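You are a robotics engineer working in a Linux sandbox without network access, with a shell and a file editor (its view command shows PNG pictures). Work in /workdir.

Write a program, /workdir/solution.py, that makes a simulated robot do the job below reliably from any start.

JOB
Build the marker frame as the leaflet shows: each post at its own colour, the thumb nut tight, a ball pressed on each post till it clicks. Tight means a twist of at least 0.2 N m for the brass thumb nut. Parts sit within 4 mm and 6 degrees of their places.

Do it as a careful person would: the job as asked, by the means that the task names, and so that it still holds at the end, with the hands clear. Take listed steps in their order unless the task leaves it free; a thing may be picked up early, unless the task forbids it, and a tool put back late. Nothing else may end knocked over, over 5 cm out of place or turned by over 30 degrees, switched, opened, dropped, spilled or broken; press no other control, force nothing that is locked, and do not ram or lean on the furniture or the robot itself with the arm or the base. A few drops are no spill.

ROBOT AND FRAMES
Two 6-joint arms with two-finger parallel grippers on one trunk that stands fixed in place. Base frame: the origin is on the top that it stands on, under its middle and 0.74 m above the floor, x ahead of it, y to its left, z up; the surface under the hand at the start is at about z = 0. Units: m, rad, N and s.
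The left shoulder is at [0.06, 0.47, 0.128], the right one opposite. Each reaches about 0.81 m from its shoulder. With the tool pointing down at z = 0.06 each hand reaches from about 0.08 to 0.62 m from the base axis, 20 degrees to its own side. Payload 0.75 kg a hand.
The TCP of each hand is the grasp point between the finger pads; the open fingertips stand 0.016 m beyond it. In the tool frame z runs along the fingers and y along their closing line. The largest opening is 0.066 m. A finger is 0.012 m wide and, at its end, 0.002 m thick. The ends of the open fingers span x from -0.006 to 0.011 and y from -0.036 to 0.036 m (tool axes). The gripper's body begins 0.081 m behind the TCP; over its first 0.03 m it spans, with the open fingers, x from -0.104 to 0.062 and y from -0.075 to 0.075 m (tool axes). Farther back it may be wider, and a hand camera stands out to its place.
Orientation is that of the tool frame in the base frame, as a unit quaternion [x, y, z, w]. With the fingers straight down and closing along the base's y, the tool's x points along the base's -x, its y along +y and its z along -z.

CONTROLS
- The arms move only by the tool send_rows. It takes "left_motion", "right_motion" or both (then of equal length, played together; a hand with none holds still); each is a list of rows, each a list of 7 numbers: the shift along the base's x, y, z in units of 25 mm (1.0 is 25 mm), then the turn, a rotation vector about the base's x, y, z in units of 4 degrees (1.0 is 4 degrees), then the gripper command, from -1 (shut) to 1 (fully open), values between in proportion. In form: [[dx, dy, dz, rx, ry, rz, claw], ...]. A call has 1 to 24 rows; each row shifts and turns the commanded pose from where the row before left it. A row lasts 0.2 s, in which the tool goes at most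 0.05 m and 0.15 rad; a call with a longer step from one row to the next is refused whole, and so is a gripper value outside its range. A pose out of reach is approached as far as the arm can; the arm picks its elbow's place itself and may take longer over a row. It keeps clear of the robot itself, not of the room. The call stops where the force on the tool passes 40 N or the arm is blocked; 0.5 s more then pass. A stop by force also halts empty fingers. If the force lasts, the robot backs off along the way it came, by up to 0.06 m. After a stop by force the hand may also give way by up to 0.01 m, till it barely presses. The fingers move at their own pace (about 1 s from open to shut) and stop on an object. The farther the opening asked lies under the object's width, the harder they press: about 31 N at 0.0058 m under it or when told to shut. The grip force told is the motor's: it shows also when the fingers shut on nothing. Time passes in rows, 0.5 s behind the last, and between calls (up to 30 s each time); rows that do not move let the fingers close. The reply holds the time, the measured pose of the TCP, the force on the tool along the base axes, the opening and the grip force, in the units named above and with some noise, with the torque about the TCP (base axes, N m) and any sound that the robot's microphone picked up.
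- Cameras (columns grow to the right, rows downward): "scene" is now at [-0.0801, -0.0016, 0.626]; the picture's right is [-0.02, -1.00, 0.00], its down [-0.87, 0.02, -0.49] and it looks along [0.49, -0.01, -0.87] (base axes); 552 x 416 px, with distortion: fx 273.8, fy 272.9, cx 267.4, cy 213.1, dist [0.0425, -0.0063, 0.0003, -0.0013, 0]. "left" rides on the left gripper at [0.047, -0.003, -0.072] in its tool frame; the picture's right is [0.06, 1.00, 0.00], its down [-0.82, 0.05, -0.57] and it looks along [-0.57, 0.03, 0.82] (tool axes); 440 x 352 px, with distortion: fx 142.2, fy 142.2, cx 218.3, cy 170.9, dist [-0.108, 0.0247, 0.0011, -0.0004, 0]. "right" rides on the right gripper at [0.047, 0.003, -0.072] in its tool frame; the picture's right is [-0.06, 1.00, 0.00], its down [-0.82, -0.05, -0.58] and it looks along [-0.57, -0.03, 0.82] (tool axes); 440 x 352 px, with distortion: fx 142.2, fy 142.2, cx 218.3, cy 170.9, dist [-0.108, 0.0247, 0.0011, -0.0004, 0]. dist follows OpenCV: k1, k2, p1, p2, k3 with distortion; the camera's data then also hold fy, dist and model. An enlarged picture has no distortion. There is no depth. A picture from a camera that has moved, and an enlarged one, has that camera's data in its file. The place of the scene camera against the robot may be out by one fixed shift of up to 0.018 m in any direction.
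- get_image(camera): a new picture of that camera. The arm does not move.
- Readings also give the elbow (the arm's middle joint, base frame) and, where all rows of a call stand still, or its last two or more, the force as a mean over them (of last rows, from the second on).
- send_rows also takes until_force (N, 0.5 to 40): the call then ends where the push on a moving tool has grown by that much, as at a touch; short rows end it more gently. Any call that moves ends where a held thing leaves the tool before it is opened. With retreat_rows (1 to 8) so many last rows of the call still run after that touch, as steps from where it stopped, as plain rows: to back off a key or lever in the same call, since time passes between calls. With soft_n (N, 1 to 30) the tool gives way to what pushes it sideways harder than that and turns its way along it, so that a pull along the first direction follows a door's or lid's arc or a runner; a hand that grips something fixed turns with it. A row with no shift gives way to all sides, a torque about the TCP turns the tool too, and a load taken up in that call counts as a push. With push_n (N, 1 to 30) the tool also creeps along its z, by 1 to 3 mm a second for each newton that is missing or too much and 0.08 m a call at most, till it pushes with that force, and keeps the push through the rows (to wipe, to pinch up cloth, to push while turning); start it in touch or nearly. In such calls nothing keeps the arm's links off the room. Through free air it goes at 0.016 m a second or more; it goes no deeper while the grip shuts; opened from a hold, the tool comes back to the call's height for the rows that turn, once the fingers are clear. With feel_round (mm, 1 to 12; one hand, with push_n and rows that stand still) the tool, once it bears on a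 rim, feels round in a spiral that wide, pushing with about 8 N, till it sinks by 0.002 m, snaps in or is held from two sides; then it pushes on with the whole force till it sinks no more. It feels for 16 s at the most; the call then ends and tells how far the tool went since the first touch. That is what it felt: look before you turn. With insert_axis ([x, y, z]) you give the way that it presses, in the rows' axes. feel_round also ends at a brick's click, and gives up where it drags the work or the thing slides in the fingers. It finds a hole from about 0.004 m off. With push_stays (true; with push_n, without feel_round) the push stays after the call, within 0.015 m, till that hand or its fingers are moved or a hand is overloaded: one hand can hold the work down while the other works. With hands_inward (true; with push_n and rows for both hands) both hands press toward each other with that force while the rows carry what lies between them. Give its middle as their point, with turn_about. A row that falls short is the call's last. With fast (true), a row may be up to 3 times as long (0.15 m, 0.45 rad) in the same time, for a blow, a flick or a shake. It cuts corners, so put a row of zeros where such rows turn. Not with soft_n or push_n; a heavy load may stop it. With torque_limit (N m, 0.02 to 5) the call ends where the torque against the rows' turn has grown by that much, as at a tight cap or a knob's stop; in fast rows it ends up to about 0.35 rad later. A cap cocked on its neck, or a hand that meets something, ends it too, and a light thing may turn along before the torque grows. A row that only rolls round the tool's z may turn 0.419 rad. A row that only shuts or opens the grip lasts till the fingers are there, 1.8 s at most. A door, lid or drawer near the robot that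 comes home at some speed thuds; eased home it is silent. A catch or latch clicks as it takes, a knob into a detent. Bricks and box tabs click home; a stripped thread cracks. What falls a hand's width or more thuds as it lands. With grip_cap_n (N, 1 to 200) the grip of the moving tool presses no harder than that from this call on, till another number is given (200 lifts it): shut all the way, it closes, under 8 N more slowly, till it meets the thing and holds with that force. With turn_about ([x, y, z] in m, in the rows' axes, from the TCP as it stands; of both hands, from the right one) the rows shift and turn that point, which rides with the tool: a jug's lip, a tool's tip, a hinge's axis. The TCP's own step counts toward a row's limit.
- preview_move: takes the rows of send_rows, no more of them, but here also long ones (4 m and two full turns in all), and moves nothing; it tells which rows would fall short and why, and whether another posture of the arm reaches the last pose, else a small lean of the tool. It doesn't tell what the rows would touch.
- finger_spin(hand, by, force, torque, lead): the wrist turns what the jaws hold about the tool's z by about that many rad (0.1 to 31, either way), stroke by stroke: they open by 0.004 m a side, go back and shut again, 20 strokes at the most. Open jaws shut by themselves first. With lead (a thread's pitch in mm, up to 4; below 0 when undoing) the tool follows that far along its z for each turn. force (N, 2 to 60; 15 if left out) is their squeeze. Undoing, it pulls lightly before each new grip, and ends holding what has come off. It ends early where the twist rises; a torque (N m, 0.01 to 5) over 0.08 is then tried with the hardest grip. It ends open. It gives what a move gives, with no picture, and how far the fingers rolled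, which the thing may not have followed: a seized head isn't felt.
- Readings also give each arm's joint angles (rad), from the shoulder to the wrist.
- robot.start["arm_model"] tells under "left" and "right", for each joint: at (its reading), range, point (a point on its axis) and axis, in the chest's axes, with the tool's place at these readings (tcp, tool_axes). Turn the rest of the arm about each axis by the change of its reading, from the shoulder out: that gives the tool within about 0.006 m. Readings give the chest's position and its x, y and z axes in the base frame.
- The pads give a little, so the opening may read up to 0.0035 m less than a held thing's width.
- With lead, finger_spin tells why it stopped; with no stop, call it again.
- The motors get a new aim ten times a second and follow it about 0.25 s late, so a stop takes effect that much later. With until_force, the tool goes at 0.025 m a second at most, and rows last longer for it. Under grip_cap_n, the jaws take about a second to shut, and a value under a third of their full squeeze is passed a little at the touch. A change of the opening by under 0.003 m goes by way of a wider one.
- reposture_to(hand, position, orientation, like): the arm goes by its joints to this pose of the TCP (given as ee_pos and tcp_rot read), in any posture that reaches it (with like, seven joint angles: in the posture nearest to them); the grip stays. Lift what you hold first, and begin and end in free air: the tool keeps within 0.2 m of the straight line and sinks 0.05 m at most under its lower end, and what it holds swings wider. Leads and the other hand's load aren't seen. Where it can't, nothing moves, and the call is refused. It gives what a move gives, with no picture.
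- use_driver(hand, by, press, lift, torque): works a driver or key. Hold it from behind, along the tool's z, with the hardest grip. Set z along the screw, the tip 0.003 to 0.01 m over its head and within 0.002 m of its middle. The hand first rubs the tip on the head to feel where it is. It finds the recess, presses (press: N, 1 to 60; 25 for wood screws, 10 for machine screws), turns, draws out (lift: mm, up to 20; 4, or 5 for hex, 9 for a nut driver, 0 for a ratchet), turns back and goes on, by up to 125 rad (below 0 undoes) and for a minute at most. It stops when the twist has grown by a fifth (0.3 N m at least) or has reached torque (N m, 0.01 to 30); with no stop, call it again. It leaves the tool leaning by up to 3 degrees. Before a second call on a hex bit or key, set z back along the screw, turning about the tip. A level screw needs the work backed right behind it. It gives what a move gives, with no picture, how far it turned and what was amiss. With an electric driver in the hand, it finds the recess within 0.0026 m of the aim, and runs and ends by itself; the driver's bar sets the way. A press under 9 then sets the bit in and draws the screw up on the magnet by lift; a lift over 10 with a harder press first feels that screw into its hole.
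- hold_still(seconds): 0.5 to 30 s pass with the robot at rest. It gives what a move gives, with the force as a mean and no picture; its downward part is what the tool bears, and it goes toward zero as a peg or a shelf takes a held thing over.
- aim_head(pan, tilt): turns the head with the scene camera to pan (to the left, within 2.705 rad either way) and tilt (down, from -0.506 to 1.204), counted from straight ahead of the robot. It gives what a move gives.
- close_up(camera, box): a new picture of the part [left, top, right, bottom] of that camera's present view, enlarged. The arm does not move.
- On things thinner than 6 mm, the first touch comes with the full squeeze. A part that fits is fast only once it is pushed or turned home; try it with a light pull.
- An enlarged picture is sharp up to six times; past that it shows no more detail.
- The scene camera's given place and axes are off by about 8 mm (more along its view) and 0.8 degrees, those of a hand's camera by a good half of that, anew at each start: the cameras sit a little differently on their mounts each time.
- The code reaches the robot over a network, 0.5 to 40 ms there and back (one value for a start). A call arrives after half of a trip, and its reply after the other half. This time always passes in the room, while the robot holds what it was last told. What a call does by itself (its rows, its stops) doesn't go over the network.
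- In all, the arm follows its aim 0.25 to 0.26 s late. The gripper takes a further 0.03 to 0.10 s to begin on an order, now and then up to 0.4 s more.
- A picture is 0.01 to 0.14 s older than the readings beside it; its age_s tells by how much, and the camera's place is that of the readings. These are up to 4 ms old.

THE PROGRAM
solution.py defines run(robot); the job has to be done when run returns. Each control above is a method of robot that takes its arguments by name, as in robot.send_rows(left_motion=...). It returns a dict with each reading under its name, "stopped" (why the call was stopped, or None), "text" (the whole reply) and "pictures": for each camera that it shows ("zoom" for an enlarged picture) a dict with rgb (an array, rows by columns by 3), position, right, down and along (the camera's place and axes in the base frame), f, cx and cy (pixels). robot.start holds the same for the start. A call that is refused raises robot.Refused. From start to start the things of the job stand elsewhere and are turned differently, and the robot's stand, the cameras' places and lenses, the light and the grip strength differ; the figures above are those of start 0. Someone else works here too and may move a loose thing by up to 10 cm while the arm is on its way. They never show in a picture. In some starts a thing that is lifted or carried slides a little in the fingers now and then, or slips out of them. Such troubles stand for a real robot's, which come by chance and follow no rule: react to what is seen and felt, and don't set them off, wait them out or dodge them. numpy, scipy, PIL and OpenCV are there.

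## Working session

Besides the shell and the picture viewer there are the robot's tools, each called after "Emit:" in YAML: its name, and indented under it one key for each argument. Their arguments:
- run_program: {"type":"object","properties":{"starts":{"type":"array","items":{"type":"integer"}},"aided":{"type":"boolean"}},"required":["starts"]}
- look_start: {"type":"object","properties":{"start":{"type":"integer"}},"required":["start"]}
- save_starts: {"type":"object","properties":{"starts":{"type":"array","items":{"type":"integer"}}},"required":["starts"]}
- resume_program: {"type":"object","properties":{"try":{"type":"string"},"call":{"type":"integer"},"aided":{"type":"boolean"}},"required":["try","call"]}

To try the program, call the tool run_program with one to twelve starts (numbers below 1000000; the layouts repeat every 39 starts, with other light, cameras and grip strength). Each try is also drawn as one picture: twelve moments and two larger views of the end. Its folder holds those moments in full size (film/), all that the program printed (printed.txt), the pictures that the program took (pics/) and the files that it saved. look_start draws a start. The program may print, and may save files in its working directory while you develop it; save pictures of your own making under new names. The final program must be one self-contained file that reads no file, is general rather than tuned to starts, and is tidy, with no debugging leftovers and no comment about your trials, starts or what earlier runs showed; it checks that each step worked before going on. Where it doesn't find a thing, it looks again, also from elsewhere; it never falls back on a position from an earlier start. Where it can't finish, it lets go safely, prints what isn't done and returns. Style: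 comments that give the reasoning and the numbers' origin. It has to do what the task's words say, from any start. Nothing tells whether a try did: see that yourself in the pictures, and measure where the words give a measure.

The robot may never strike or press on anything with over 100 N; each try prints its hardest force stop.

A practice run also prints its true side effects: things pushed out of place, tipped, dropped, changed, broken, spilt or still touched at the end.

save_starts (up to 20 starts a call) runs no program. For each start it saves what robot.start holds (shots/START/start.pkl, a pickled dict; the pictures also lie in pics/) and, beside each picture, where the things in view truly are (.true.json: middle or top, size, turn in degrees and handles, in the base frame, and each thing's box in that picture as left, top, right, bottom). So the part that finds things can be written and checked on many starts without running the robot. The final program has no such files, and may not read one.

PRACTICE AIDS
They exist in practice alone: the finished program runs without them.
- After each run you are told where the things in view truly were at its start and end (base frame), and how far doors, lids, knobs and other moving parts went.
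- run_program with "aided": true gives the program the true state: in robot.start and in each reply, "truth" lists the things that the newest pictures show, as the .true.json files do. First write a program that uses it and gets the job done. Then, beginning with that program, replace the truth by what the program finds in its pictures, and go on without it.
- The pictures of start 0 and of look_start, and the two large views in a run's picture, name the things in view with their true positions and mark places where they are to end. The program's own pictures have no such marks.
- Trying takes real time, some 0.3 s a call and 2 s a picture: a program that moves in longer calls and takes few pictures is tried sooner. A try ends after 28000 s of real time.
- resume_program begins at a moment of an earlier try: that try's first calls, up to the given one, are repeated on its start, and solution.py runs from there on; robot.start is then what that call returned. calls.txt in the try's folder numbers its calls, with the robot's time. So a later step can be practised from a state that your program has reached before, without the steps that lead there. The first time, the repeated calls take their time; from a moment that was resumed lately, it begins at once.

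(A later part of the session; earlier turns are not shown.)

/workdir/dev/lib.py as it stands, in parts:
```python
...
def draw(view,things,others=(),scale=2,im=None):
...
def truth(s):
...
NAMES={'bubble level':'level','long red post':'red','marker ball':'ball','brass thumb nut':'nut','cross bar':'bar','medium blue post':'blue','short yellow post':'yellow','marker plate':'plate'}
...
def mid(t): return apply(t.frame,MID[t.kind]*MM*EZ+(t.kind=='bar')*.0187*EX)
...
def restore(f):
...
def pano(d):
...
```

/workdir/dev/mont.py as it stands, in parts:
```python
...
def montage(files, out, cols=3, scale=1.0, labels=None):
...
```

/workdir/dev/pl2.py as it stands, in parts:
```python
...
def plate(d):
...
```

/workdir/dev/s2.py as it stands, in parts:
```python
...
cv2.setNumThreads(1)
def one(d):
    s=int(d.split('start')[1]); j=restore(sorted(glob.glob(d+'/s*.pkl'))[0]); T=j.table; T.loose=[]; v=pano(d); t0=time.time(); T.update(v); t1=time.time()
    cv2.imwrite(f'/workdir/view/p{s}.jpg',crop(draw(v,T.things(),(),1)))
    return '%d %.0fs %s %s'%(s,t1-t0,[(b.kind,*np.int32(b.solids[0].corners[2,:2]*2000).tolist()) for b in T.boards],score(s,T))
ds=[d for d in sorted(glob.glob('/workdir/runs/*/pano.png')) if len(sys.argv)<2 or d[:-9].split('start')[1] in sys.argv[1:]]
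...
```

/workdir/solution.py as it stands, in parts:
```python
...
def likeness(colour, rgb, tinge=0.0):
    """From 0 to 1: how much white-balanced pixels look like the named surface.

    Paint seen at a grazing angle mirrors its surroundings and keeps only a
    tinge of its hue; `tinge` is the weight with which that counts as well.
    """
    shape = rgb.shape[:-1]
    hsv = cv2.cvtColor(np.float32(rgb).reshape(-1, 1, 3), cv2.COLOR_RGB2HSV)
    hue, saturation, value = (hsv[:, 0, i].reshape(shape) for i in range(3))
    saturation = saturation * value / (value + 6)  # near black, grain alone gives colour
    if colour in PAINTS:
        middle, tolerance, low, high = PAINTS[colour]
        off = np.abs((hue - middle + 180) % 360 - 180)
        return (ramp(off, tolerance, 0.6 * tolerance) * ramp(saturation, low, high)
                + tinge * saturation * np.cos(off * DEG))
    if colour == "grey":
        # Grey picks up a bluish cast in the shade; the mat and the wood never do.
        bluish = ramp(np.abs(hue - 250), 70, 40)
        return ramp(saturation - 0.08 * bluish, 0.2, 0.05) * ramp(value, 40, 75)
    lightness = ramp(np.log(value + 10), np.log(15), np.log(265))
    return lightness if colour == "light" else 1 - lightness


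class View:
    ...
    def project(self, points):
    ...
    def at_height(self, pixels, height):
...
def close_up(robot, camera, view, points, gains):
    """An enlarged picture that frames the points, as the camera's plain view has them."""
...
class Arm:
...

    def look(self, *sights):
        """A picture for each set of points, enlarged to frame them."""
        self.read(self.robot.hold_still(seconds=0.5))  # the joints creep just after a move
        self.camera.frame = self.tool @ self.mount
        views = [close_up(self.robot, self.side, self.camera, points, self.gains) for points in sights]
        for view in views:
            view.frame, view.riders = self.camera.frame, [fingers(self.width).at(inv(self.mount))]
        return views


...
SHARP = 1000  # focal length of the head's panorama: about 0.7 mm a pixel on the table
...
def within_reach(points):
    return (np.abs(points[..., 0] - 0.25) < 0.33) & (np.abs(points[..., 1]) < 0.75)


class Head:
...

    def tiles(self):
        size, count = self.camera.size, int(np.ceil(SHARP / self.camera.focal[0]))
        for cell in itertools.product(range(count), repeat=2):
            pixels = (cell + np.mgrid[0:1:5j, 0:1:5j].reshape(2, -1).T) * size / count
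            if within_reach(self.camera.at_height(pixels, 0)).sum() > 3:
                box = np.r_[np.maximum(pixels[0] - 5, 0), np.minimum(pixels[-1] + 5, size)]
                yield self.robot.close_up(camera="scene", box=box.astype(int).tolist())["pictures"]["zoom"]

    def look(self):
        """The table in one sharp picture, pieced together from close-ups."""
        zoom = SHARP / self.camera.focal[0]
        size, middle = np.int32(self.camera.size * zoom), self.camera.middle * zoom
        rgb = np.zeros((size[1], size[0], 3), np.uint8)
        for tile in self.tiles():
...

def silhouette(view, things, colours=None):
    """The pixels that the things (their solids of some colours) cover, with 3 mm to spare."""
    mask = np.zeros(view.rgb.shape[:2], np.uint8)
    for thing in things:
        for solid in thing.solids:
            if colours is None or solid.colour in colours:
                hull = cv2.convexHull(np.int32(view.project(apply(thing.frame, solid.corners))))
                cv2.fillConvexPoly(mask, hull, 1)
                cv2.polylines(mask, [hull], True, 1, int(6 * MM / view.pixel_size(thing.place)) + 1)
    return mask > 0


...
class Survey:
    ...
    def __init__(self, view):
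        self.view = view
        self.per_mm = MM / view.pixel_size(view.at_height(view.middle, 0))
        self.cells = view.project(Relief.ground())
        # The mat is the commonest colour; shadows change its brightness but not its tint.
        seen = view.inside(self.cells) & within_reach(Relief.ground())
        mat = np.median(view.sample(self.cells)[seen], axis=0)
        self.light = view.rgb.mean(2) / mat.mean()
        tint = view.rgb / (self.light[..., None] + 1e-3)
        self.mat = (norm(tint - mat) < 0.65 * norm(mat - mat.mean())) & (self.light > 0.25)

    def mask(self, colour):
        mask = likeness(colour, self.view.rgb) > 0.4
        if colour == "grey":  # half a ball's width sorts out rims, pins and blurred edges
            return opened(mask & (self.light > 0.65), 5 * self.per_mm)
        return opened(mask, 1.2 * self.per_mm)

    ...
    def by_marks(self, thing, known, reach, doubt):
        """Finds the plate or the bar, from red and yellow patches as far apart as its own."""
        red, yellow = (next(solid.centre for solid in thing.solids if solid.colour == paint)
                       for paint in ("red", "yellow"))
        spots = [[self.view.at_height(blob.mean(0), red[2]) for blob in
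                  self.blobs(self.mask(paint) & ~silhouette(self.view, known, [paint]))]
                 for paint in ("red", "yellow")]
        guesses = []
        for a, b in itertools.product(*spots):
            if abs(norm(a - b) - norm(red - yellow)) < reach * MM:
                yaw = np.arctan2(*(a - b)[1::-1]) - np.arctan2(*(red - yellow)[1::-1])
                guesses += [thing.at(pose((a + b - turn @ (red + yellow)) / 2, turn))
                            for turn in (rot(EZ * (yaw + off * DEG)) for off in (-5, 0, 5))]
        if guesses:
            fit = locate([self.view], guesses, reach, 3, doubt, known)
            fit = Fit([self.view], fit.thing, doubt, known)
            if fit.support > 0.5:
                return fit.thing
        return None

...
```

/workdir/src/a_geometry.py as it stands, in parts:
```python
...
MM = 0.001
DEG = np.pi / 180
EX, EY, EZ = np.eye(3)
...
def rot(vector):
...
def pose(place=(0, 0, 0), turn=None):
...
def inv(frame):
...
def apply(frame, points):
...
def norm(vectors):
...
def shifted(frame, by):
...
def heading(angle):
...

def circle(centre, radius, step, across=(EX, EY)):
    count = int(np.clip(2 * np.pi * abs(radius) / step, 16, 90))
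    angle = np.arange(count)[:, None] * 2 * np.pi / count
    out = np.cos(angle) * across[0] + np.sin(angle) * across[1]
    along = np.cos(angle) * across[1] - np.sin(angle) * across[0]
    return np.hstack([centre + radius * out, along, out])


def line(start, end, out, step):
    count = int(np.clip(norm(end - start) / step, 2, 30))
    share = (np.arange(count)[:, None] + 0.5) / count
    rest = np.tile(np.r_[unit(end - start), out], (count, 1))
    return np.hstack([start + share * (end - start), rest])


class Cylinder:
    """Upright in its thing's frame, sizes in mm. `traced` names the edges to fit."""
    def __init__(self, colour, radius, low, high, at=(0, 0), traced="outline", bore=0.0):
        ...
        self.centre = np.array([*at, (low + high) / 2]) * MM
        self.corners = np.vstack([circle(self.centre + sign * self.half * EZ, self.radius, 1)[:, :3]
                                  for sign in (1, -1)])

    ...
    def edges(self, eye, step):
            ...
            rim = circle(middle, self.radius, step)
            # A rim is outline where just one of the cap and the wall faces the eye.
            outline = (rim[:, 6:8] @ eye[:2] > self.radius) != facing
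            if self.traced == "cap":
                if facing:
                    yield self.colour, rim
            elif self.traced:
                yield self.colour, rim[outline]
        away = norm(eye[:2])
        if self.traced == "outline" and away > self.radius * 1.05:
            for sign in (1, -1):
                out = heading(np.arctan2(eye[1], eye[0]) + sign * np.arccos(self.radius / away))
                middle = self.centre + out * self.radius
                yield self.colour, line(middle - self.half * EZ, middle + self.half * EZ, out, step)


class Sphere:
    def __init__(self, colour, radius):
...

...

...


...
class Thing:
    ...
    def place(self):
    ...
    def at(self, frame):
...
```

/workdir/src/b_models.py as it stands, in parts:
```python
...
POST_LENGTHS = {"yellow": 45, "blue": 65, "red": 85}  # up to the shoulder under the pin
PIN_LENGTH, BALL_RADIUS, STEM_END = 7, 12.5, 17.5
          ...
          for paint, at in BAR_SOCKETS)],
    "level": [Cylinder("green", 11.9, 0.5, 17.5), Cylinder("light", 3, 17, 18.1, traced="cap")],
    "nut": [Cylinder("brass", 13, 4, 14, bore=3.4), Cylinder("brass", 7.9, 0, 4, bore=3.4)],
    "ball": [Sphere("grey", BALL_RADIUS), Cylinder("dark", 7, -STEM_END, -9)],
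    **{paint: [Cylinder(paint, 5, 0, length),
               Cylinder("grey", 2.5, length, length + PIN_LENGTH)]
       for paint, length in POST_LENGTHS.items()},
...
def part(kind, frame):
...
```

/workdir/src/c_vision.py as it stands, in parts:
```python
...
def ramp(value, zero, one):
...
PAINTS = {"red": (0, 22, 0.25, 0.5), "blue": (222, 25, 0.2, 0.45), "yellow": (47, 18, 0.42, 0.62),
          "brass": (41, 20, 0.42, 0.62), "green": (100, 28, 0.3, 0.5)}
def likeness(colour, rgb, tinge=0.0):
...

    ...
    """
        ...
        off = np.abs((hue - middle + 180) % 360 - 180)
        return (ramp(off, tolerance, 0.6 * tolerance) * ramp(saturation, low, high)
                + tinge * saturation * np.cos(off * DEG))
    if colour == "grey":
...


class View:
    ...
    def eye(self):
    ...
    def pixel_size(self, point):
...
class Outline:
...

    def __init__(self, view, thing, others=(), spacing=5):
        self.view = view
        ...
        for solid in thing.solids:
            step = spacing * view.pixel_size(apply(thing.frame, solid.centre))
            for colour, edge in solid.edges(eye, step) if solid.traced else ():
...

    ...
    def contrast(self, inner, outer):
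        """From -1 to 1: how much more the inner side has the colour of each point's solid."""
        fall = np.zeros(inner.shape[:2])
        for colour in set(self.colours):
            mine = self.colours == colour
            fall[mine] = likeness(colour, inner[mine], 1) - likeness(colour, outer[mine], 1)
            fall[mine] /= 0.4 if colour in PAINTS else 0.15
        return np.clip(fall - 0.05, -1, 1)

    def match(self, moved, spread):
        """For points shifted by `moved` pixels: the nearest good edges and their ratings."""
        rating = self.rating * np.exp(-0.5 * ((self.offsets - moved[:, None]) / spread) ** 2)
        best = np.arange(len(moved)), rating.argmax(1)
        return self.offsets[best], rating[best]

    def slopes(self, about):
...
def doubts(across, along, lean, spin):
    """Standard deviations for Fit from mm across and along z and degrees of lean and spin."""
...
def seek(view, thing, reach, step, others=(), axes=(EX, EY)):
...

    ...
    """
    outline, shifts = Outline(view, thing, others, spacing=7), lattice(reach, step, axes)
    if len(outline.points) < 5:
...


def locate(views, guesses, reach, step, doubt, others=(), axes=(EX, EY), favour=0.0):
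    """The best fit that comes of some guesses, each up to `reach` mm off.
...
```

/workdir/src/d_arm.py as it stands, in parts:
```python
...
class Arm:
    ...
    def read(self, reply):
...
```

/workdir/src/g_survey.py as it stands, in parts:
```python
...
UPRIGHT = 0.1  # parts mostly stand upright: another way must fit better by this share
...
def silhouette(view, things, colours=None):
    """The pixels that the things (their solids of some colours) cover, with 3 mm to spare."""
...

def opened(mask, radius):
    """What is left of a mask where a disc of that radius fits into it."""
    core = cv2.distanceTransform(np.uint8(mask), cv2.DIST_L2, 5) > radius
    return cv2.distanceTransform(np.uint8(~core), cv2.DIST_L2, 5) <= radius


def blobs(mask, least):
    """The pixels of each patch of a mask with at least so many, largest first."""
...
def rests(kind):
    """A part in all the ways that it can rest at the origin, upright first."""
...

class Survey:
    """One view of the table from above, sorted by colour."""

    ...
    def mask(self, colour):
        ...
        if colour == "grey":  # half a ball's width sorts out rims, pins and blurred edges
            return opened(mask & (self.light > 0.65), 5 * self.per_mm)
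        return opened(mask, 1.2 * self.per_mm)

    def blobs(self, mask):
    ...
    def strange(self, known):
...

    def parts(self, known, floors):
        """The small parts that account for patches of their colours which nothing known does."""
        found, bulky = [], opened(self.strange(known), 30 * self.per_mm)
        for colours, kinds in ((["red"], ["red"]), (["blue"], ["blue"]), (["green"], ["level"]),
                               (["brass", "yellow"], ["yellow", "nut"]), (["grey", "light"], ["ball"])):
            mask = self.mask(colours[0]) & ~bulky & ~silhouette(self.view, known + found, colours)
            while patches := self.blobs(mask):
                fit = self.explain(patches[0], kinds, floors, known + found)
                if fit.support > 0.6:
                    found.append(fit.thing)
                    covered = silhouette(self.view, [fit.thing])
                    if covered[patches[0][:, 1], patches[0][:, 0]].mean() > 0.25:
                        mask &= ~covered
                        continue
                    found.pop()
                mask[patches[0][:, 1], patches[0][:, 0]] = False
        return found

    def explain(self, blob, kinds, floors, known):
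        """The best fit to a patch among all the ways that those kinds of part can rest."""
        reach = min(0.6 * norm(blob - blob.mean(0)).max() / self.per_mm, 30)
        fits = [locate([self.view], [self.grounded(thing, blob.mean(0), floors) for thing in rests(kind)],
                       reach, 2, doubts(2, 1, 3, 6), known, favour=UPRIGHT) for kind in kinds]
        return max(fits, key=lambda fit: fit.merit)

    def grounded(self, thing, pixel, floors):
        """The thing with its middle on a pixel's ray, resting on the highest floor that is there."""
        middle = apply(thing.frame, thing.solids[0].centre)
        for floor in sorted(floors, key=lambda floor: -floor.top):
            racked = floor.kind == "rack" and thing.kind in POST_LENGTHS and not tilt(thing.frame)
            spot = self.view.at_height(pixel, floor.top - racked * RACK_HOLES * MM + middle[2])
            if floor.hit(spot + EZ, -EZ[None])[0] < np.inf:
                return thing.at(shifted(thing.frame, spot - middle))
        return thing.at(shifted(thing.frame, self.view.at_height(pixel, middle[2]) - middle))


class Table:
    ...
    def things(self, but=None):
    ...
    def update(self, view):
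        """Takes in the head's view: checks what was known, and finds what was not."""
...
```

View /workdir/view/a.png

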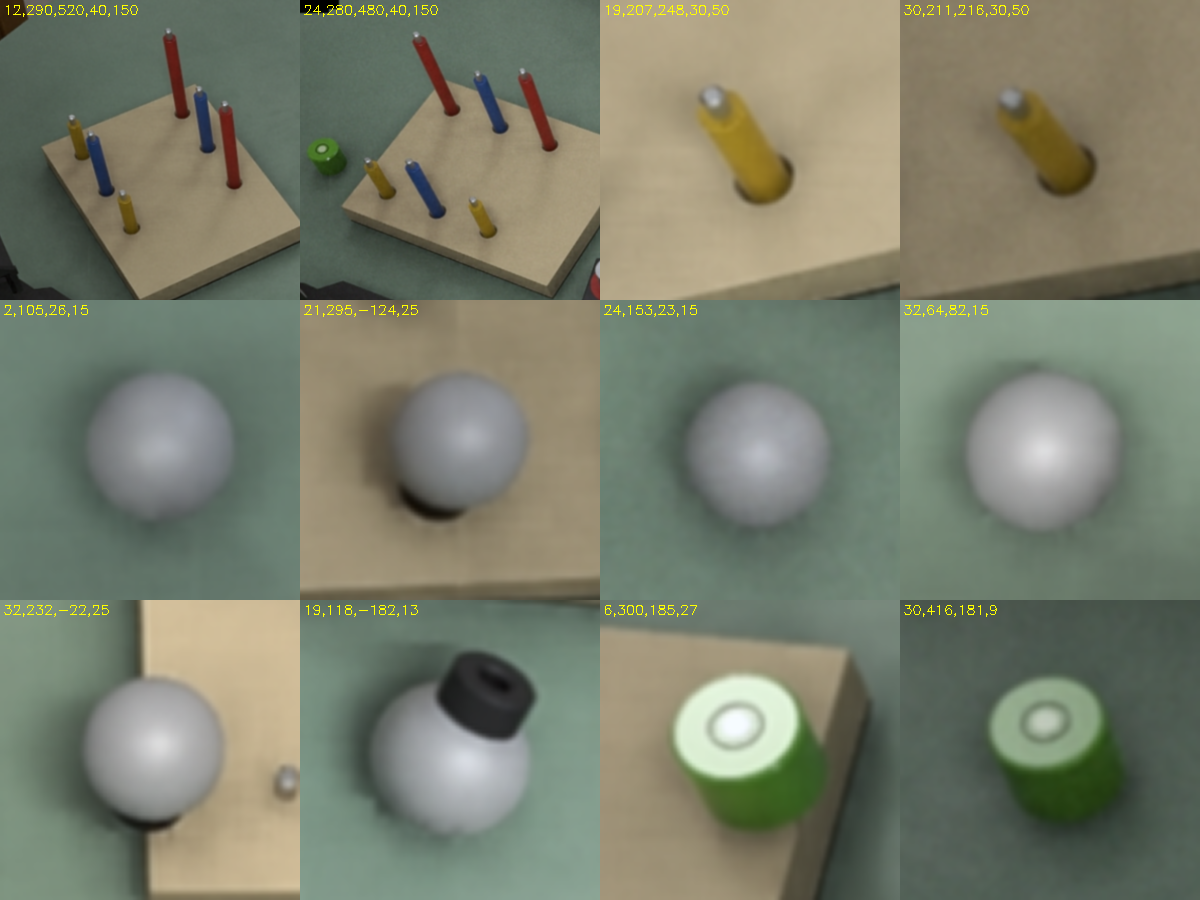

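```bash
cd /workdir && cat > dev/ed.py <<'E'
def sub(p,a,b):
    p='/workdir/'+p; s=open(p).read(); assert s.count(a)==1,(p,s.count(a),a); open(p,'w').write(s.replace(a,b))
def between(p,a,b,new):
    p='/workdir/'+p; s=open(p).read(); i=s.index(a); k=s.index(b,i+1) if b else len(s); open(p,'w').write(s[:i]+new+s[k:])
A,B,C,D,E,F,G,H,Z=['src/'+n+'.py' for n in 'a_geometry b_models c_vision d_arm e_planning f_calibration g_survey h_job z_main'.split()]
E
cd dev && python3 - <<'X'
from ed import *
sub(A,'''def circle(centre, radius, step, across=(EX, EY)):
    count = int(np.clip(2 * np.pi * abs(radius) / step, 16, 90))''','''def circle(centre, radius, step, across=(EX, EY)):
    count = int(np.clip(2 * np.pi * radius / step, 8, 90))''')
sub(A,'''        self.corners = np.vstack([circle(self.centre + sign * self.half * EZ, self.radius, 1)[:, :3]
                                  for sign in (1, -1)])''','''        rim = circle(self.centre, self.radius, 0.39 * self.radius)[:, :3]
        self.corners = np.vstack([rim + self.half * EZ, rim - self.half * EZ])''')
sub(B,'Cylinder("dark", 7, -STEM_END, -9)','Cylinder("black", 7, -STEM_END, -10.4)')
sub(B,'Cylinder("light", 3, 17, 18.1, traced="cap")','Cylinder("grey", 3, 17, 18.1, traced="cap")')
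sub(C,'''        return (ramp(off, tolerance, 0.6 * tolerance) * ramp(saturation, low, high)
                + tinge * saturation * np.cos(off * DEG))''','''        glare = 0.4 * tinge * (colour == "green") * ramp(saturation, 0.04, 0.1)  # on the level's glass
        return (ramp(off, tolerance, 0.6 * tolerance) * (ramp(saturation, low, high) + glare)
                + tinge * saturation * np.cos(off * DEG))''')
sub(C,'''            fall[mine] /= 0.4 if colour in PAINTS else 0.15
''','''            fall[mine] /= 0.4 if colour in PAINTS else 0.15
            fall[mine] -= colour == "black"  # which takes more than a shadow's darkness
''')
sub(C,'''            step = spacing * view.pixel_size(apply(thing.frame, solid.centre))''','''            step = spacing * view.pixel_size(apply(thing.frame, solid.centre))''')
sub(C,'others=(), spacing=5','others=(), spacing=4')
sub(C,'others, spacing=7)','others, spacing=6)')
between(G,'    def parts(','    def grounded','''    def parts(self, known, floors):
        """The small parts that account for patches of their colours which nothing known does."""
        # The leaflet and the furniture have such patches too, but well within something bulky.
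        found, bulky = [], opened(self.strange(known), 30 * self.per_mm, 42 * self.per_mm)
        for colours, kinds in ((["red"], ["red"]), (["blue"], ["blue"]), (["green"], ["level"]),
                               (["brass", "yellow"], ["yellow", "nut"]), (["grey", "light"], ["ball"])):
            mask = self.mask(colours[0]) & ~silhouette(self.view, known + found, colours)
            patches = self.blobs(mask)
            while patches:
                patch = patches.pop(0)
                if bulky[patch[:, 1], patch[:, 0]].mean() > 0.9:
                    continue
                fit = self.explain(patch, kinds, floors, known + found)
                rest = np.zeros_like(mask)
                rest[patch[:, 1], patch[:, 0]] = True
                rest &= ~silhouette(self.view, [fit.thing])
                if fit.support > least_support(fit.thing) and rest.sum() < 0.75 * len(patch):
                    found.append(fit.thing)
                    patches = self.blobs(rest) + patches
        return found

    def explain(self, blob, kinds, floors, known):
        """The best fit to a patch among all the ways that those kinds of part can rest."""
        reach, fits = min(0.6 * norm(blob - blob.mean(0)).max() / self.per_mm + 2, 30), []
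        for kind in kinds:
            guesses = [self.grounded(thing, blob.mean(0), floors) for thing in rests(kind)]
            if kind in POST_LENGTHS:
                # In one view, a post in the rack looks like one that lies pointing away.
                fit = locate([self.view], guesses[:1], reach, 2, doubts(2, 1, 2, 1), known)
                if fit.support > 0.7 and fit.thing.place[2] > 2 * MM:
                    return fit
            fits.append(locate([self.view], guesses, reach, 2, doubts(2, 1, 3, 6), known, favour=UPRIGHT))
        return max(fits, key=lambda fit: fit.merit)

''')
sub(G,'''def opened(mask, radius):
    """What is left of a mask where a disc of that radius fits into it."""''','''def opened(mask, radius, regrown=None):
    """What is left of a mask where a disc of that radius fits into it."""''')
sub(G,'cv2.DIST_L2, 5) <= radius','cv2.DIST_L2, 5) <= (regrown or radius)')
sub(G,'class Survey:','''def least_support(thing):
    """The share of its outline that has to show; a ball's shaded side melts into the mat."""
    return 0.35 if thing.kind == "ball" else 0.55


class Survey:''')
sub(G,'''            return opened(mask & (self.light > 0.65), 5 * self.per_mm)''','''            return opened(mask & (self.light > 0.65), 6 * self.per_mm)''')
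X
OMP_NUM_THREADS=1 python3 s2.py | sed 's/\[(.*)\]//'
```

```text
12 9s  worst 2.6 EXTRA ball[ 422 -401   17] t1; EXTRA ball[ 331 -455   12] t71; EXTRA ball[  5 -45  12] t100
14 7s  worst 7.7 TILT yellow[216 405  23] t90 true 0; TILT nut[ 268 -303    0] t3 true 180; EXTRA yellow[ 70 726   5] t90; EXTRA ball[ 317 -497   13] t149; EXTRA ball[ 317 -517   13] t150; EXTRA ball[ 317 -478   12] t149; EXTRA ball[ 340 -489   12] t69; EXTRA ball[ 340 -509   12] t101; EXTRA ball[ 341 -529   12] t101; EXTRA ball[ 233 -464   12] t126
19 7s  worst 5.5 EXTRA nut[ 11 598   0] t1; EXTRA yellow[ -2 606   6] t89; EXTRA ball[ 383 -617   12] t72; EXTRA ball[ 270 -580   12] t150; EXTRA ball[ 22 -39  12] t125
2 7s  worst 4.5 EXTRA ball[ 316 -597   12] t124; EXTRA ball[ 337 -593   13] t73; EXTRA ball[ 317 -578   12] t149; EXTRA ball[ 313 -621   12] t125; EXTRA ball[ 337 -612   12] t73; EXTRA ball[ 337 -631   12] t100; EXTRA ball[ 336 -651   12] t70
21 8s  worst 3.0 EXTRA yellow[ 22 627   5] t90; EXTRA ball[ 435 -615   18] t2
24 9s  worst 6.2 MISS yellow[0.239, 0.521, 0.03]; EXTRA yellow[225 511  23] t91; EXTRA ball[ 447 -388   12] t72; EXTRA ball[ 455 -400   12] t72; EXTRA ball[ 331 -373   13] t149; EXTRA ball[ 331 -412   13] t149; EXTRA ball[ 340 -454   12] t127; EXTRA ball[ 352 -442   12] t70; EXTRA ball[ 327 -391   12] t99; EXTRA ball[ 353 -452   12] t72; EXTRA ball[ 246 -351   12] t73; EXTRA ball[ 351 -381   12] t70; EXTRA ball[ 352 -395   12] t101; EXTRA ball[ 354 -424   12] t100
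26 7s  worst 3.2 EXTRA ball[ 399 -442   12] t72; EXTRA ball[ 392 -456   12] t72; EXTRA ball[ 311 -379   13] t149
30 8s  worst 5.7 EXTRA ball[ 322 -595   13] t149; EXTRA ball[ 471 -612   12] t72; EXTRA ball[ 14 -40  12] t100
32 11s  worst 1.7 MISS ball[0.064, 0.082, 0.015]; MISS ball[0.09, -0.035, 0.015]; MISS ball[0.232, -0.022, 0.025]; EXTRA ball[ 392 -563   12] t72
33 9s  worst 3.3 MISS yellow[0.308, 0.355, 0.03]; EXTRA nut[315 359  31] t89; EXTRA ball[ -11 -542   12] t149
6 7s  worst 5.1 EXTRA ball[  6 -41  12] t125; EXTRA ball[ 15 -41  12] t100
9 10s  worst 4.0 EXTRA ball[ 434 -510   18] t1; EXTRA ball[ 313 -517   13] t124; EXTRA ball[ 336 -531   12] t101; EXTRA ball[ 314 -516   13] t124; EXTRA ball[ 334 -504   18] t1; EXTRA ball[ 462 -501   12] t72; EXTRA ball[ 335 -491   12] t69; EXTRA ball[ 316 -477   12] t124
```

```bash
cd /workdir/dev && cat > s4.py <<'E'
from lib import *
ims=[]
for s in map(int,sys.argv[1:]):
    d=glob.glob(f'/workdir/runs/*_start{s}/pano.png')[0][:-9]; j=restore(sorted(glob.glob(d+'/s*.pkl'))[0]); v=pano(d); T=j.table; T.loose=[]; T.update(v); sv=Survey(v)
    im=np.uint8(v.rgb[:,:,::-1]).copy(); st=sv.strange(T.things())
    for m,c in ((st,(0,0,255)),(sv.mask('grey'),(255,255,0)),(silhouette(v,T.things()),(0,255,0))):
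        cv2.drawContours(im,cv2.findContours(np.uint8(m),cv2.RETR_LIST,cv2.CHAIN_APPROX_NONE)[0],-1,c,2)
    m=np.argwhere(v.rgb.any(2)); im=im[m[:,0].min():m[:,0].max()]; ims.append(cv2.resize(im,None,fx=1300/im.shape[1],fy=1300/im.shape[1],interpolation=cv2.INTER_AREA))
cv2.imwrite('../view/a.png',np.vstack(ims))
E
python3 s4.py 32 14
```

```text
(no output)
```

View /workdir/view/a.png

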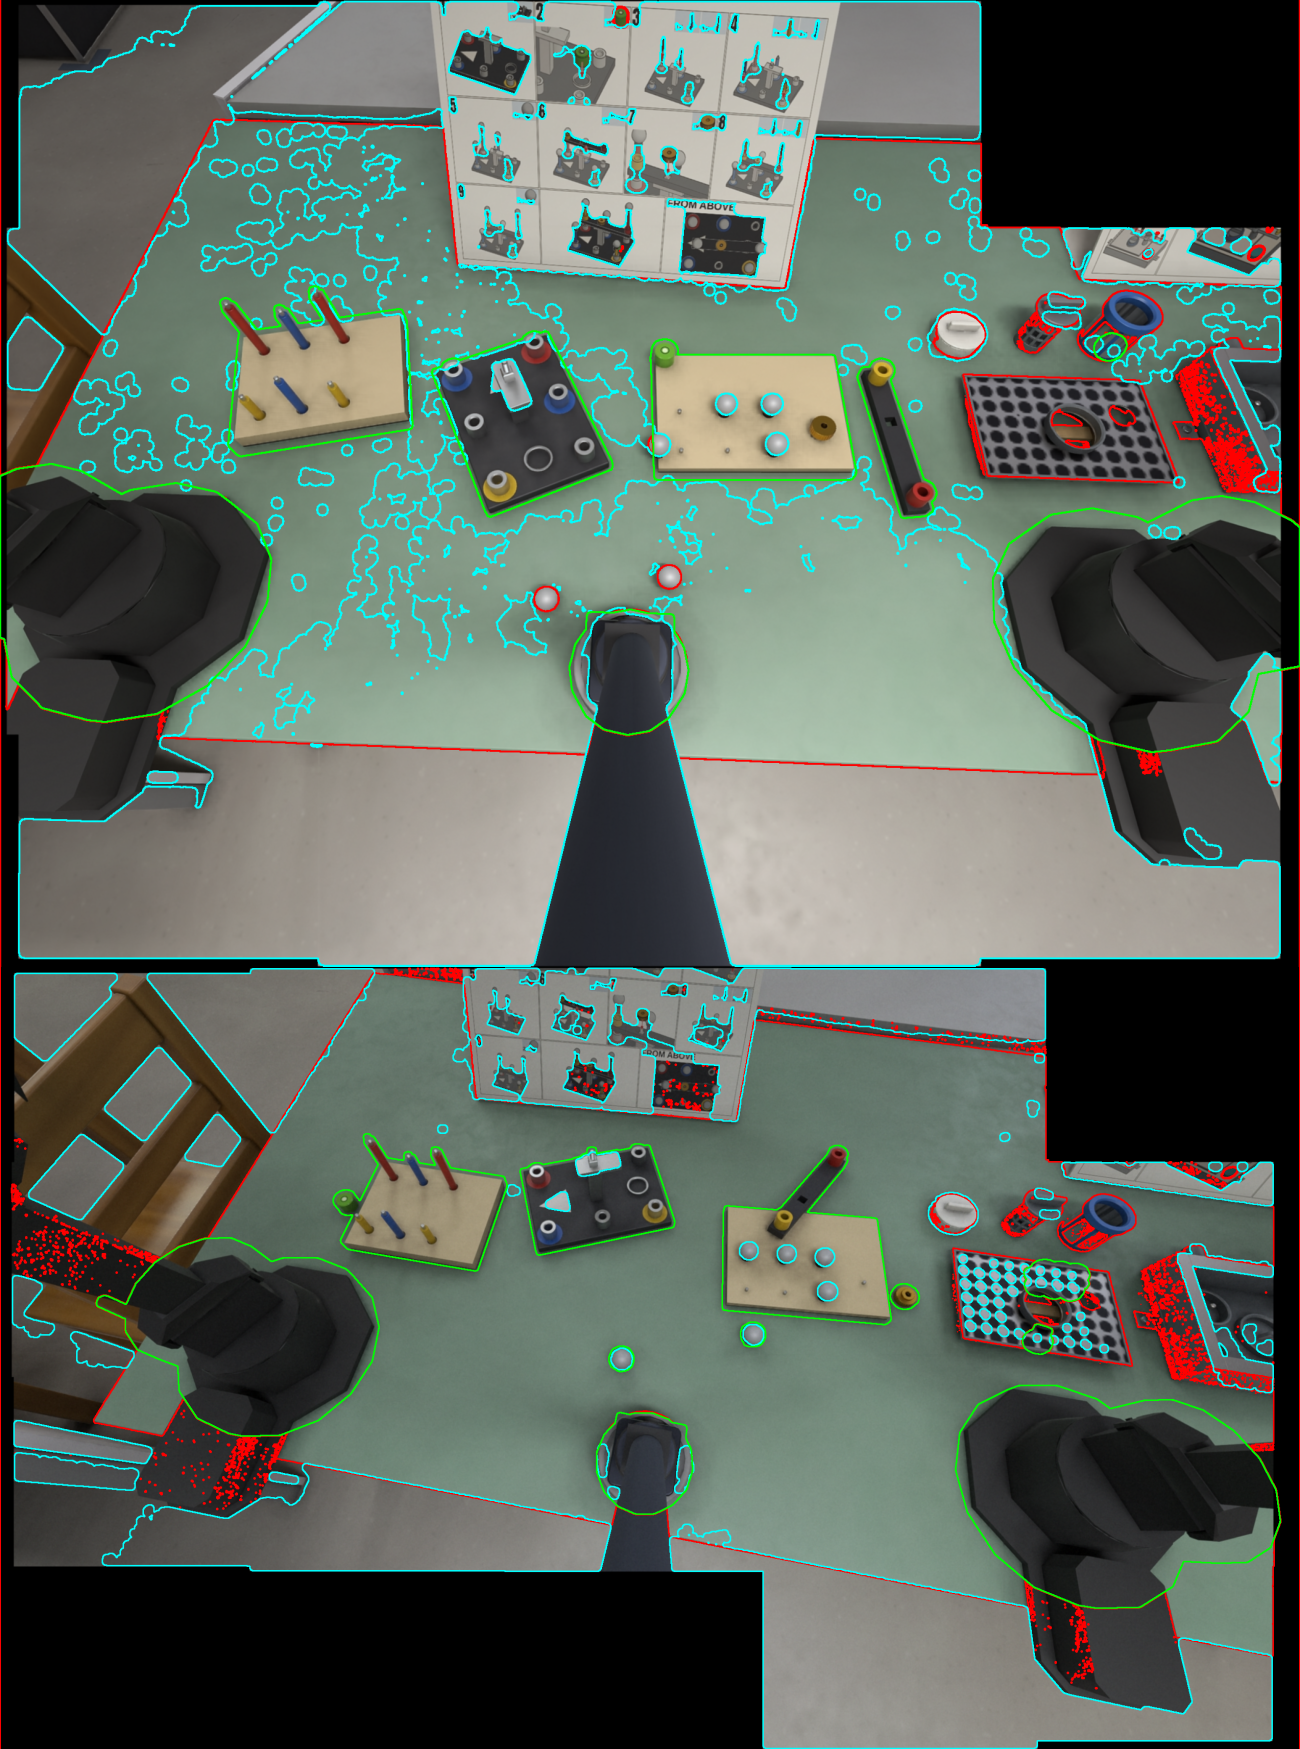

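```bash
cd /workdir/dev && python3 - <<'X'
from ed import *
sub(C,'''        # Grey picks up a bluish cast in the shade; the mat and the wood never do.
        bluish = ramp(np.abs(hue - 250), 70, 40)
        return ramp(saturation - 0.08 * bluish, 0.2, 0.05) * ramp(value, 40, 75)''','''        # Grey picks up a bluish cast in the shade, while the mat is only faintly green.
        weight = np.interp(hue, (50, 100, 160, 210, 290, 340), (1, 1.7, 1.7, 0.5, 0.5, 1))
        return ramp(saturation * weight, 0.24, 0.05) * ramp(value, 40, 75)''')
between(G,'    def tiles(','    def look(','''    def tiles(self):
        size = self.camera.size
        pixels = np.mgrid[0:size[0]:60j, 0:size[1]:60j].reshape(2, -1).T
        pixels = pixels[within_reach(self.camera.at_height(pixels, 0))]
        low, span = pixels.min(0), np.ptp(pixels, axis=0)
        counts = np.int32(span / size * SHARP / self.camera.focal + 0.7)
        for cell in np.ndindex(*counts):
            corners = low + (cell + np.array([[0], [1]])) * span / counts
            if np.all((pixels > corners[0]) & (pixels < corners[1]), axis=1).any():
                box = np.clip(corners + [[-4], [4]], 0, size).astype(int).ravel().tolist()
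                yield self.robot.close_up(camera="scene", box=box)["pictures"]["zoom"]

''')
between(G,'def silhouette(','def opened','''def silhouette(view, things, but=()):
    """The pixels that the things cover, but for some solids, with 3 mm to spare."""
    mask = np.zeros(view.rgb.shape[:2], np.uint8)
    for thing in things:
        for solid in thing.solids:
            if solid not in but:
                hull = cv2.convexHull(np.int32(view.project(apply(thing.frame, solid.corners))))
                cv2.fillConvexPoly(mask, hull, 1)
                cv2.polylines(mask, [hull], True, 1, int(6 * MM / view.pixel_size(thing.place)) + 1)
    return mask > 0


''')
sub(G,'''        self.mat = (norm(tint - mat) < 0.65 * norm(mat - mat.mean())) & (self.light > 0.25)
''','''        alike = (norm(tint - mat) < 0.65 * norm(mat - mat.mean())) & (self.light > 0.25)
        _, labels, stats, _ = cv2.connectedComponentsWithStats(np.uint8(alike), connectivity=4)
        self.mat = alike & (stats[labels, 4] > (50 * self.per_mm) ** 2)
''')
sub(G,'''        mask = likeness(colour, self.view.rgb) > 0.4
''','''        mask = (likeness(colour, self.view.rgb) > 0.4) & ~self.mat
''')
sub(G,'''(self.light > 0.65), 6 *''','''(self.light > 0.6), 5 *''')
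sub(G,'~silhouette(self.view, known, [paint]))]','~silhouette(self.view, known[:1]))]')
sub(G,'''        found, bulky = [], opened(self.strange(known), 30 * self.per_mm, 42 * self.per_mm)
        for colours, kinds in ((["red"], ["red"]), (["blue"], ["blue"]), (["green"], ["level"]),
                               (["brass", "yellow"], ["yellow", "nut"]), (["grey", "light"], ["ball"])):
            mask = self.mask(colours[0]) & ~silhouette(self.view, known + found, colours)
''','''        found, bulky = [], opened(self.strange(known), 20 * self.per_mm, 36 * self.per_mm)
        for colour, kinds in (("red", ["red"]), ("blue", ["blue"]), ("green", ["level"]),
                              ("brass", ["yellow", "nut"]), ("grey", ["ball"])):
            mask = self.mask(colour)
            mask &= ~silhouette(self.view, known + found, but=[floor.solids[0] for floor in floors])
''')
sub(G,'rest.sum() < 0.75 * len(patch)','rest.sum() < 0.65 * len(patch)')
sub(G,'''    return 0.35 if thing.kind == "ball" else 0.55''','''    return 0.5 if thing.kind == "ball" else 0.55''')
sub(G,'(np.abs(points[..., 0] - 0.25) < 0.33) & (np.abs(points[..., 1]) < 0.75)','(np.abs(points[..., 0] - 0.24) < 0.33) & (np.abs(points[..., 1]) < 0.72)')
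sub('dev/s2.py','def one(d):\n','''_e=Survey.explain; SUP=[]
def explain(*a):
    f=_e(*a); SUP.append(f); return f
Survey.explain=explain
def one(d):
    SUP.clear()
''')
sub('dev/s2.py','[(b.kind,*np.int32(b.solids[0].corners[2,:2]*2000).tolist()) for b in T.boards]',"' '.join('%s%s%.2f'%('' if f.thing in T.loose else '-',f.thing.kind[:2],f.support) for f in SUP if .4<f.support<.8)")
X
OMP_NUM_THREADS=1 python3 s2.py; python3 -c "
import cv2,json
for n in (5,6): print(cv2.imread('/workdir/runs/005_start2/pics/00%d_zoom.png'%n).shape)"; grep -n "tile" ../runs/005_start2/solution.py | cut -c1-250
```

```text
12 3s ye0.71 ye0.74 ba0.70 ba0.79 ba0.77 worst 2.3 
14 3s ye0.74 ye0.63 ba0.68 ba0.76 ba0.79 worst 3.8 TILT level[272 477  18] t180 true 0; TILT nut[ 268 -303    0] t3 true 180
19 3s ye0.79 ba0.70 ba0.79 worst 5.5 
2 3s nu0.72 ye0.63 ba0.65 worst 4.1 
21 4s ye0.75 ye0.66 ba0.63 ba0.65 worst 4.1 TILT level[158 264  36] t179 true 0
24 3s ye0.70 ye0.69 ba0.66 ba0.76 ba0.65 worst 3.8 TILT level[243 587  12] t90 true 0; MISS yellow[0.239, 0.521, 0.03]; EXTRA yellow[225 510  23] t92
26 2s ye0.75 ye0.77 ba0.72 ba0.74 ba0.59 worst 5.3 TILT level[137 370  18] t179 true 0; TILT ball[68 80 12] t72 true 0
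30 3s re0.77 ye0.78 ye0.76 ba0.74 ba0.74 -ba0.50 worst 5.7 
32 3s ba0.52 ba0.75 worst 2.3 TILT level[357 -32  28] t179 true 0
33 3s nu0.65 ye0.65 ba0.77 ba0.79 ba0.77 ba0.76 ba0.79 ba0.74 -ba0.50 worst 6.0 TILT level[154  95  18] t178 true 0; MISS yellow[0.308, 0.355, 0.03]; EXTRA nut[315 359  31] t89
6 3s ye0.75 ba0.78 ba0.65 ba0.79 -ba0.42 worst 6.2 TILT ball[151 -93  12] t72 true 0
9 3s ye0.66 ye0.63 ba0.72 ba0.79 ba0.74 ba0.79 worst 4.0 TILT level[251 498  18] t180 true 0
(417, 552, 3)
(417, 552, 3)
64:        for x in (0,166,332): pic('scene',[x,y,x+220,y+165],'tile')
```

```bash
cd /workdir/dev && cat > s5.py <<'E'
from lib import *
ims=[];lab=[]
for a in sys.argv[1:]:
    s,k,n=a.split(','); s=int(s); d=glob.glob(f'/workdir/runs/*_start{s}/pano.png')[0][:-9]; j=restore(sorted(glob.glob(d+'/s*.pkl'))[0]); v=pano(d); p=truth(s)[0]
    M=j.table.plate@inv(pose([*p['centre'][:2],0],rot(EZ*p['yaw']*DEG))); t=[t for t in truth(s) if NAMES.get(t['name'])==k][int(n)]
    g=part(k,pose(turn=rot(EY*t['tilt']*DEG))); g=g.at(shifted(g.frame,apply(M,t['centre'])-mid(g))); f=locate([v],[g],6,2,doubts(2,1,2,1),j.table.boards)
    c=np.int32(v.project(mid(g))); r=36; w=copy.copy(v); w.rgb=v.rgb[c[1]-r:c[1]+r,c[0]-r:c[0]+r]; w.size=np.array([2*r,2*r]); w.middle=v.middle-(c-r)
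    ims.append(draw(w,[f.thing],j.table.boards,4)); lab.append(a+' %.2f'%f.support)
montage(ims,'/workdir/view/a.png',4,1,lab)
E
sed -i 's/16)))\,16,(0,255,0)/16))),int(max(16,scale*7)),(0,255,0)/' lib.py; python3 s5.py 14,level,0 21,level,0 24,level,0 33,level,0 24,yellow,0 33,yellow,0 9,yellow,1 14,nut,0 33,nut,0 26,ball,1 6,ball,0 32,ball,0
```

```text
(no output)
```

View /workdir/view/a.png

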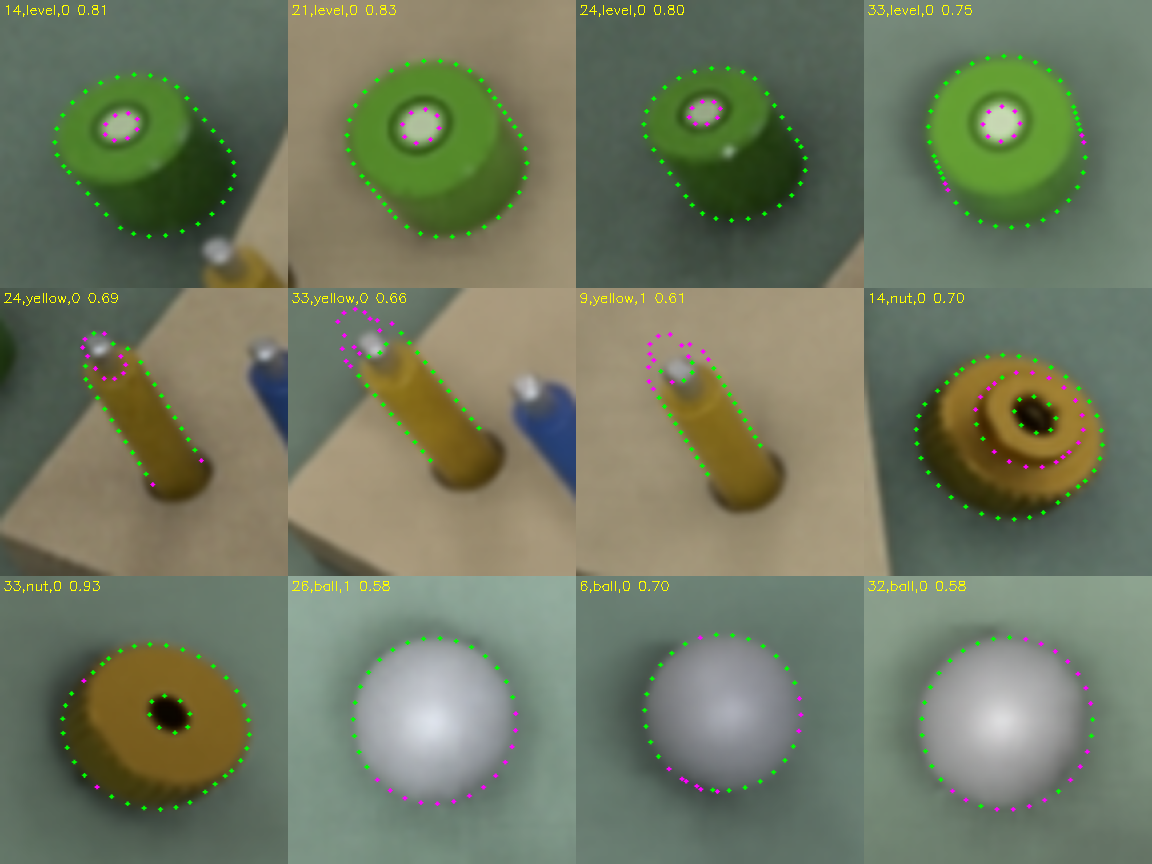

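```bash
cd /workdir/dev && python3 - <<'X'
from ed import *
sub(B,'Cylinder("grey", 3, 17, 18.1, traced="cap")','Cylinder("light", 3, 17, 18.1, traced="cap")')
sub(B,'Cylinder("grey", 2.5, length, length + PIN_LENGTH)','Cylinder("shiny", 2.5, length, length + PIN_LENGTH)')
sub(B,'Cylinder("brass", 7.9, 0, 4, bore=3.4)','Cylinder("shiny", 7.9, 0, 4, traced="wall", bore=3.4)')
between(A,'            # A rim is outline','class Sphere','''            # A rim is outline where just one of the cap and the wall faces the eye.
            wall = rim[:, 6:8] @ eye[:2] > self.radius
            shown = {"outline": wall != facing, "wall": wall, "cap": np.full(len(rim), facing)}
            yield self.colour, rim[shown[self.traced]]
        away = norm(eye[:2])
        if self.traced != "cap" and away > self.radius * 1.05:
            for sign in (1, -1):
                out = heading(np.arctan2(eye[1], eye[0]) + sign * np.arccos(self.radius / away))
                middle, half = self.centre + out * self.radius, self.half * EZ
                yield self.colour, line(middle - half, middle + half, out, step * norm(eye) / away)


''')
sub(A,'np.clip(norm(end - start) / step, 2, 30)','np.clip(norm(end - start) / step, 1, 30)')
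between(C,'        fall = np.zeros(inner.shape[:2])','    def match','''        fall = np.zeros(inner.shape[:2])
        for colour in set(self.colours):
            mine = self.colours == colour
            on, off = inner[mine], outer[mine]
            if colour == "shiny":  # bare metal may be lighter or darker than what is behind it
                fall[mine] = 8 * norm(on - off) / (norm(on + off) + 20) - 0.25
            else:
                fall[mine] = likeness(colour, on, 1) - likeness(colour, off, 1)
                fall[mine] /= 0.4 if colour in PAINTS else 0.15
                fall[mine] -= colour == "black"  # which takes more than a shadow's darkness
        return np.clip(fall - 0.05, -1, 1)

''')
sub(G,'0.5 if thing.kind == "ball"','0.4 if thing.kind == "ball"')
X
OMP_NUM_THREADS=1 python3 s2.py; python3 s5.py 30,level,0 6,level,0 19,level,0 2,nut,0 24,yellow,0 33,yellow,0 9,yellow,1 14,nut,0
```

```text
12 4s bl0.79 nu0.64 ye0.77 ba0.70 ba0.79 ba0.77 worst 2.5 MISS yellow[0.237, 0.496, 0.03]; EXTRA nut[244 488  31] t91
14 3s ye0.79 ba0.68 ba0.76 ba0.79 worst 2.1 
19 3s ba0.70 ba0.79 worst 2.1 
2 3s nu0.78 ye0.77 ba0.65 worst 4.5 
21 3s bl0.71 ye0.63 ba0.63 ba0.65 worst 2.4 
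24 3s bl0.70 bl0.76 ye0.74 ye0.75 ba0.66 ba0.76 ba0.65 worst 3.5 
26 3s bl0.76 bl0.73 ye0.74 ba0.72 ba0.74 ba0.58 worst 5.1 
30 3s bl0.71 bl0.74 ye0.77 ye0.68 ba0.74 ba0.74 ba0.50 worst 2.5 EXTRA ball[ 443 -619   12] t125
32 3s ba0.52 ba0.75 worst 1.8 
33 3s bl0.71 ba0.77 ba0.79 ba0.77 ba0.76 ba0.79 ba0.74 ba0.50 worst 3.1 EXTRA ball[ 18 -40  17] t0
6 3s ba0.78 ba0.65 ba0.79 ba0.42 worst 6.2 TILT ball[151 -93  12] t72 true 0; EXTRA ball[ 466 -607   12] t72
9 3s ba0.72 ba0.79 ba0.74 ba0.79 worst 4.2 
```

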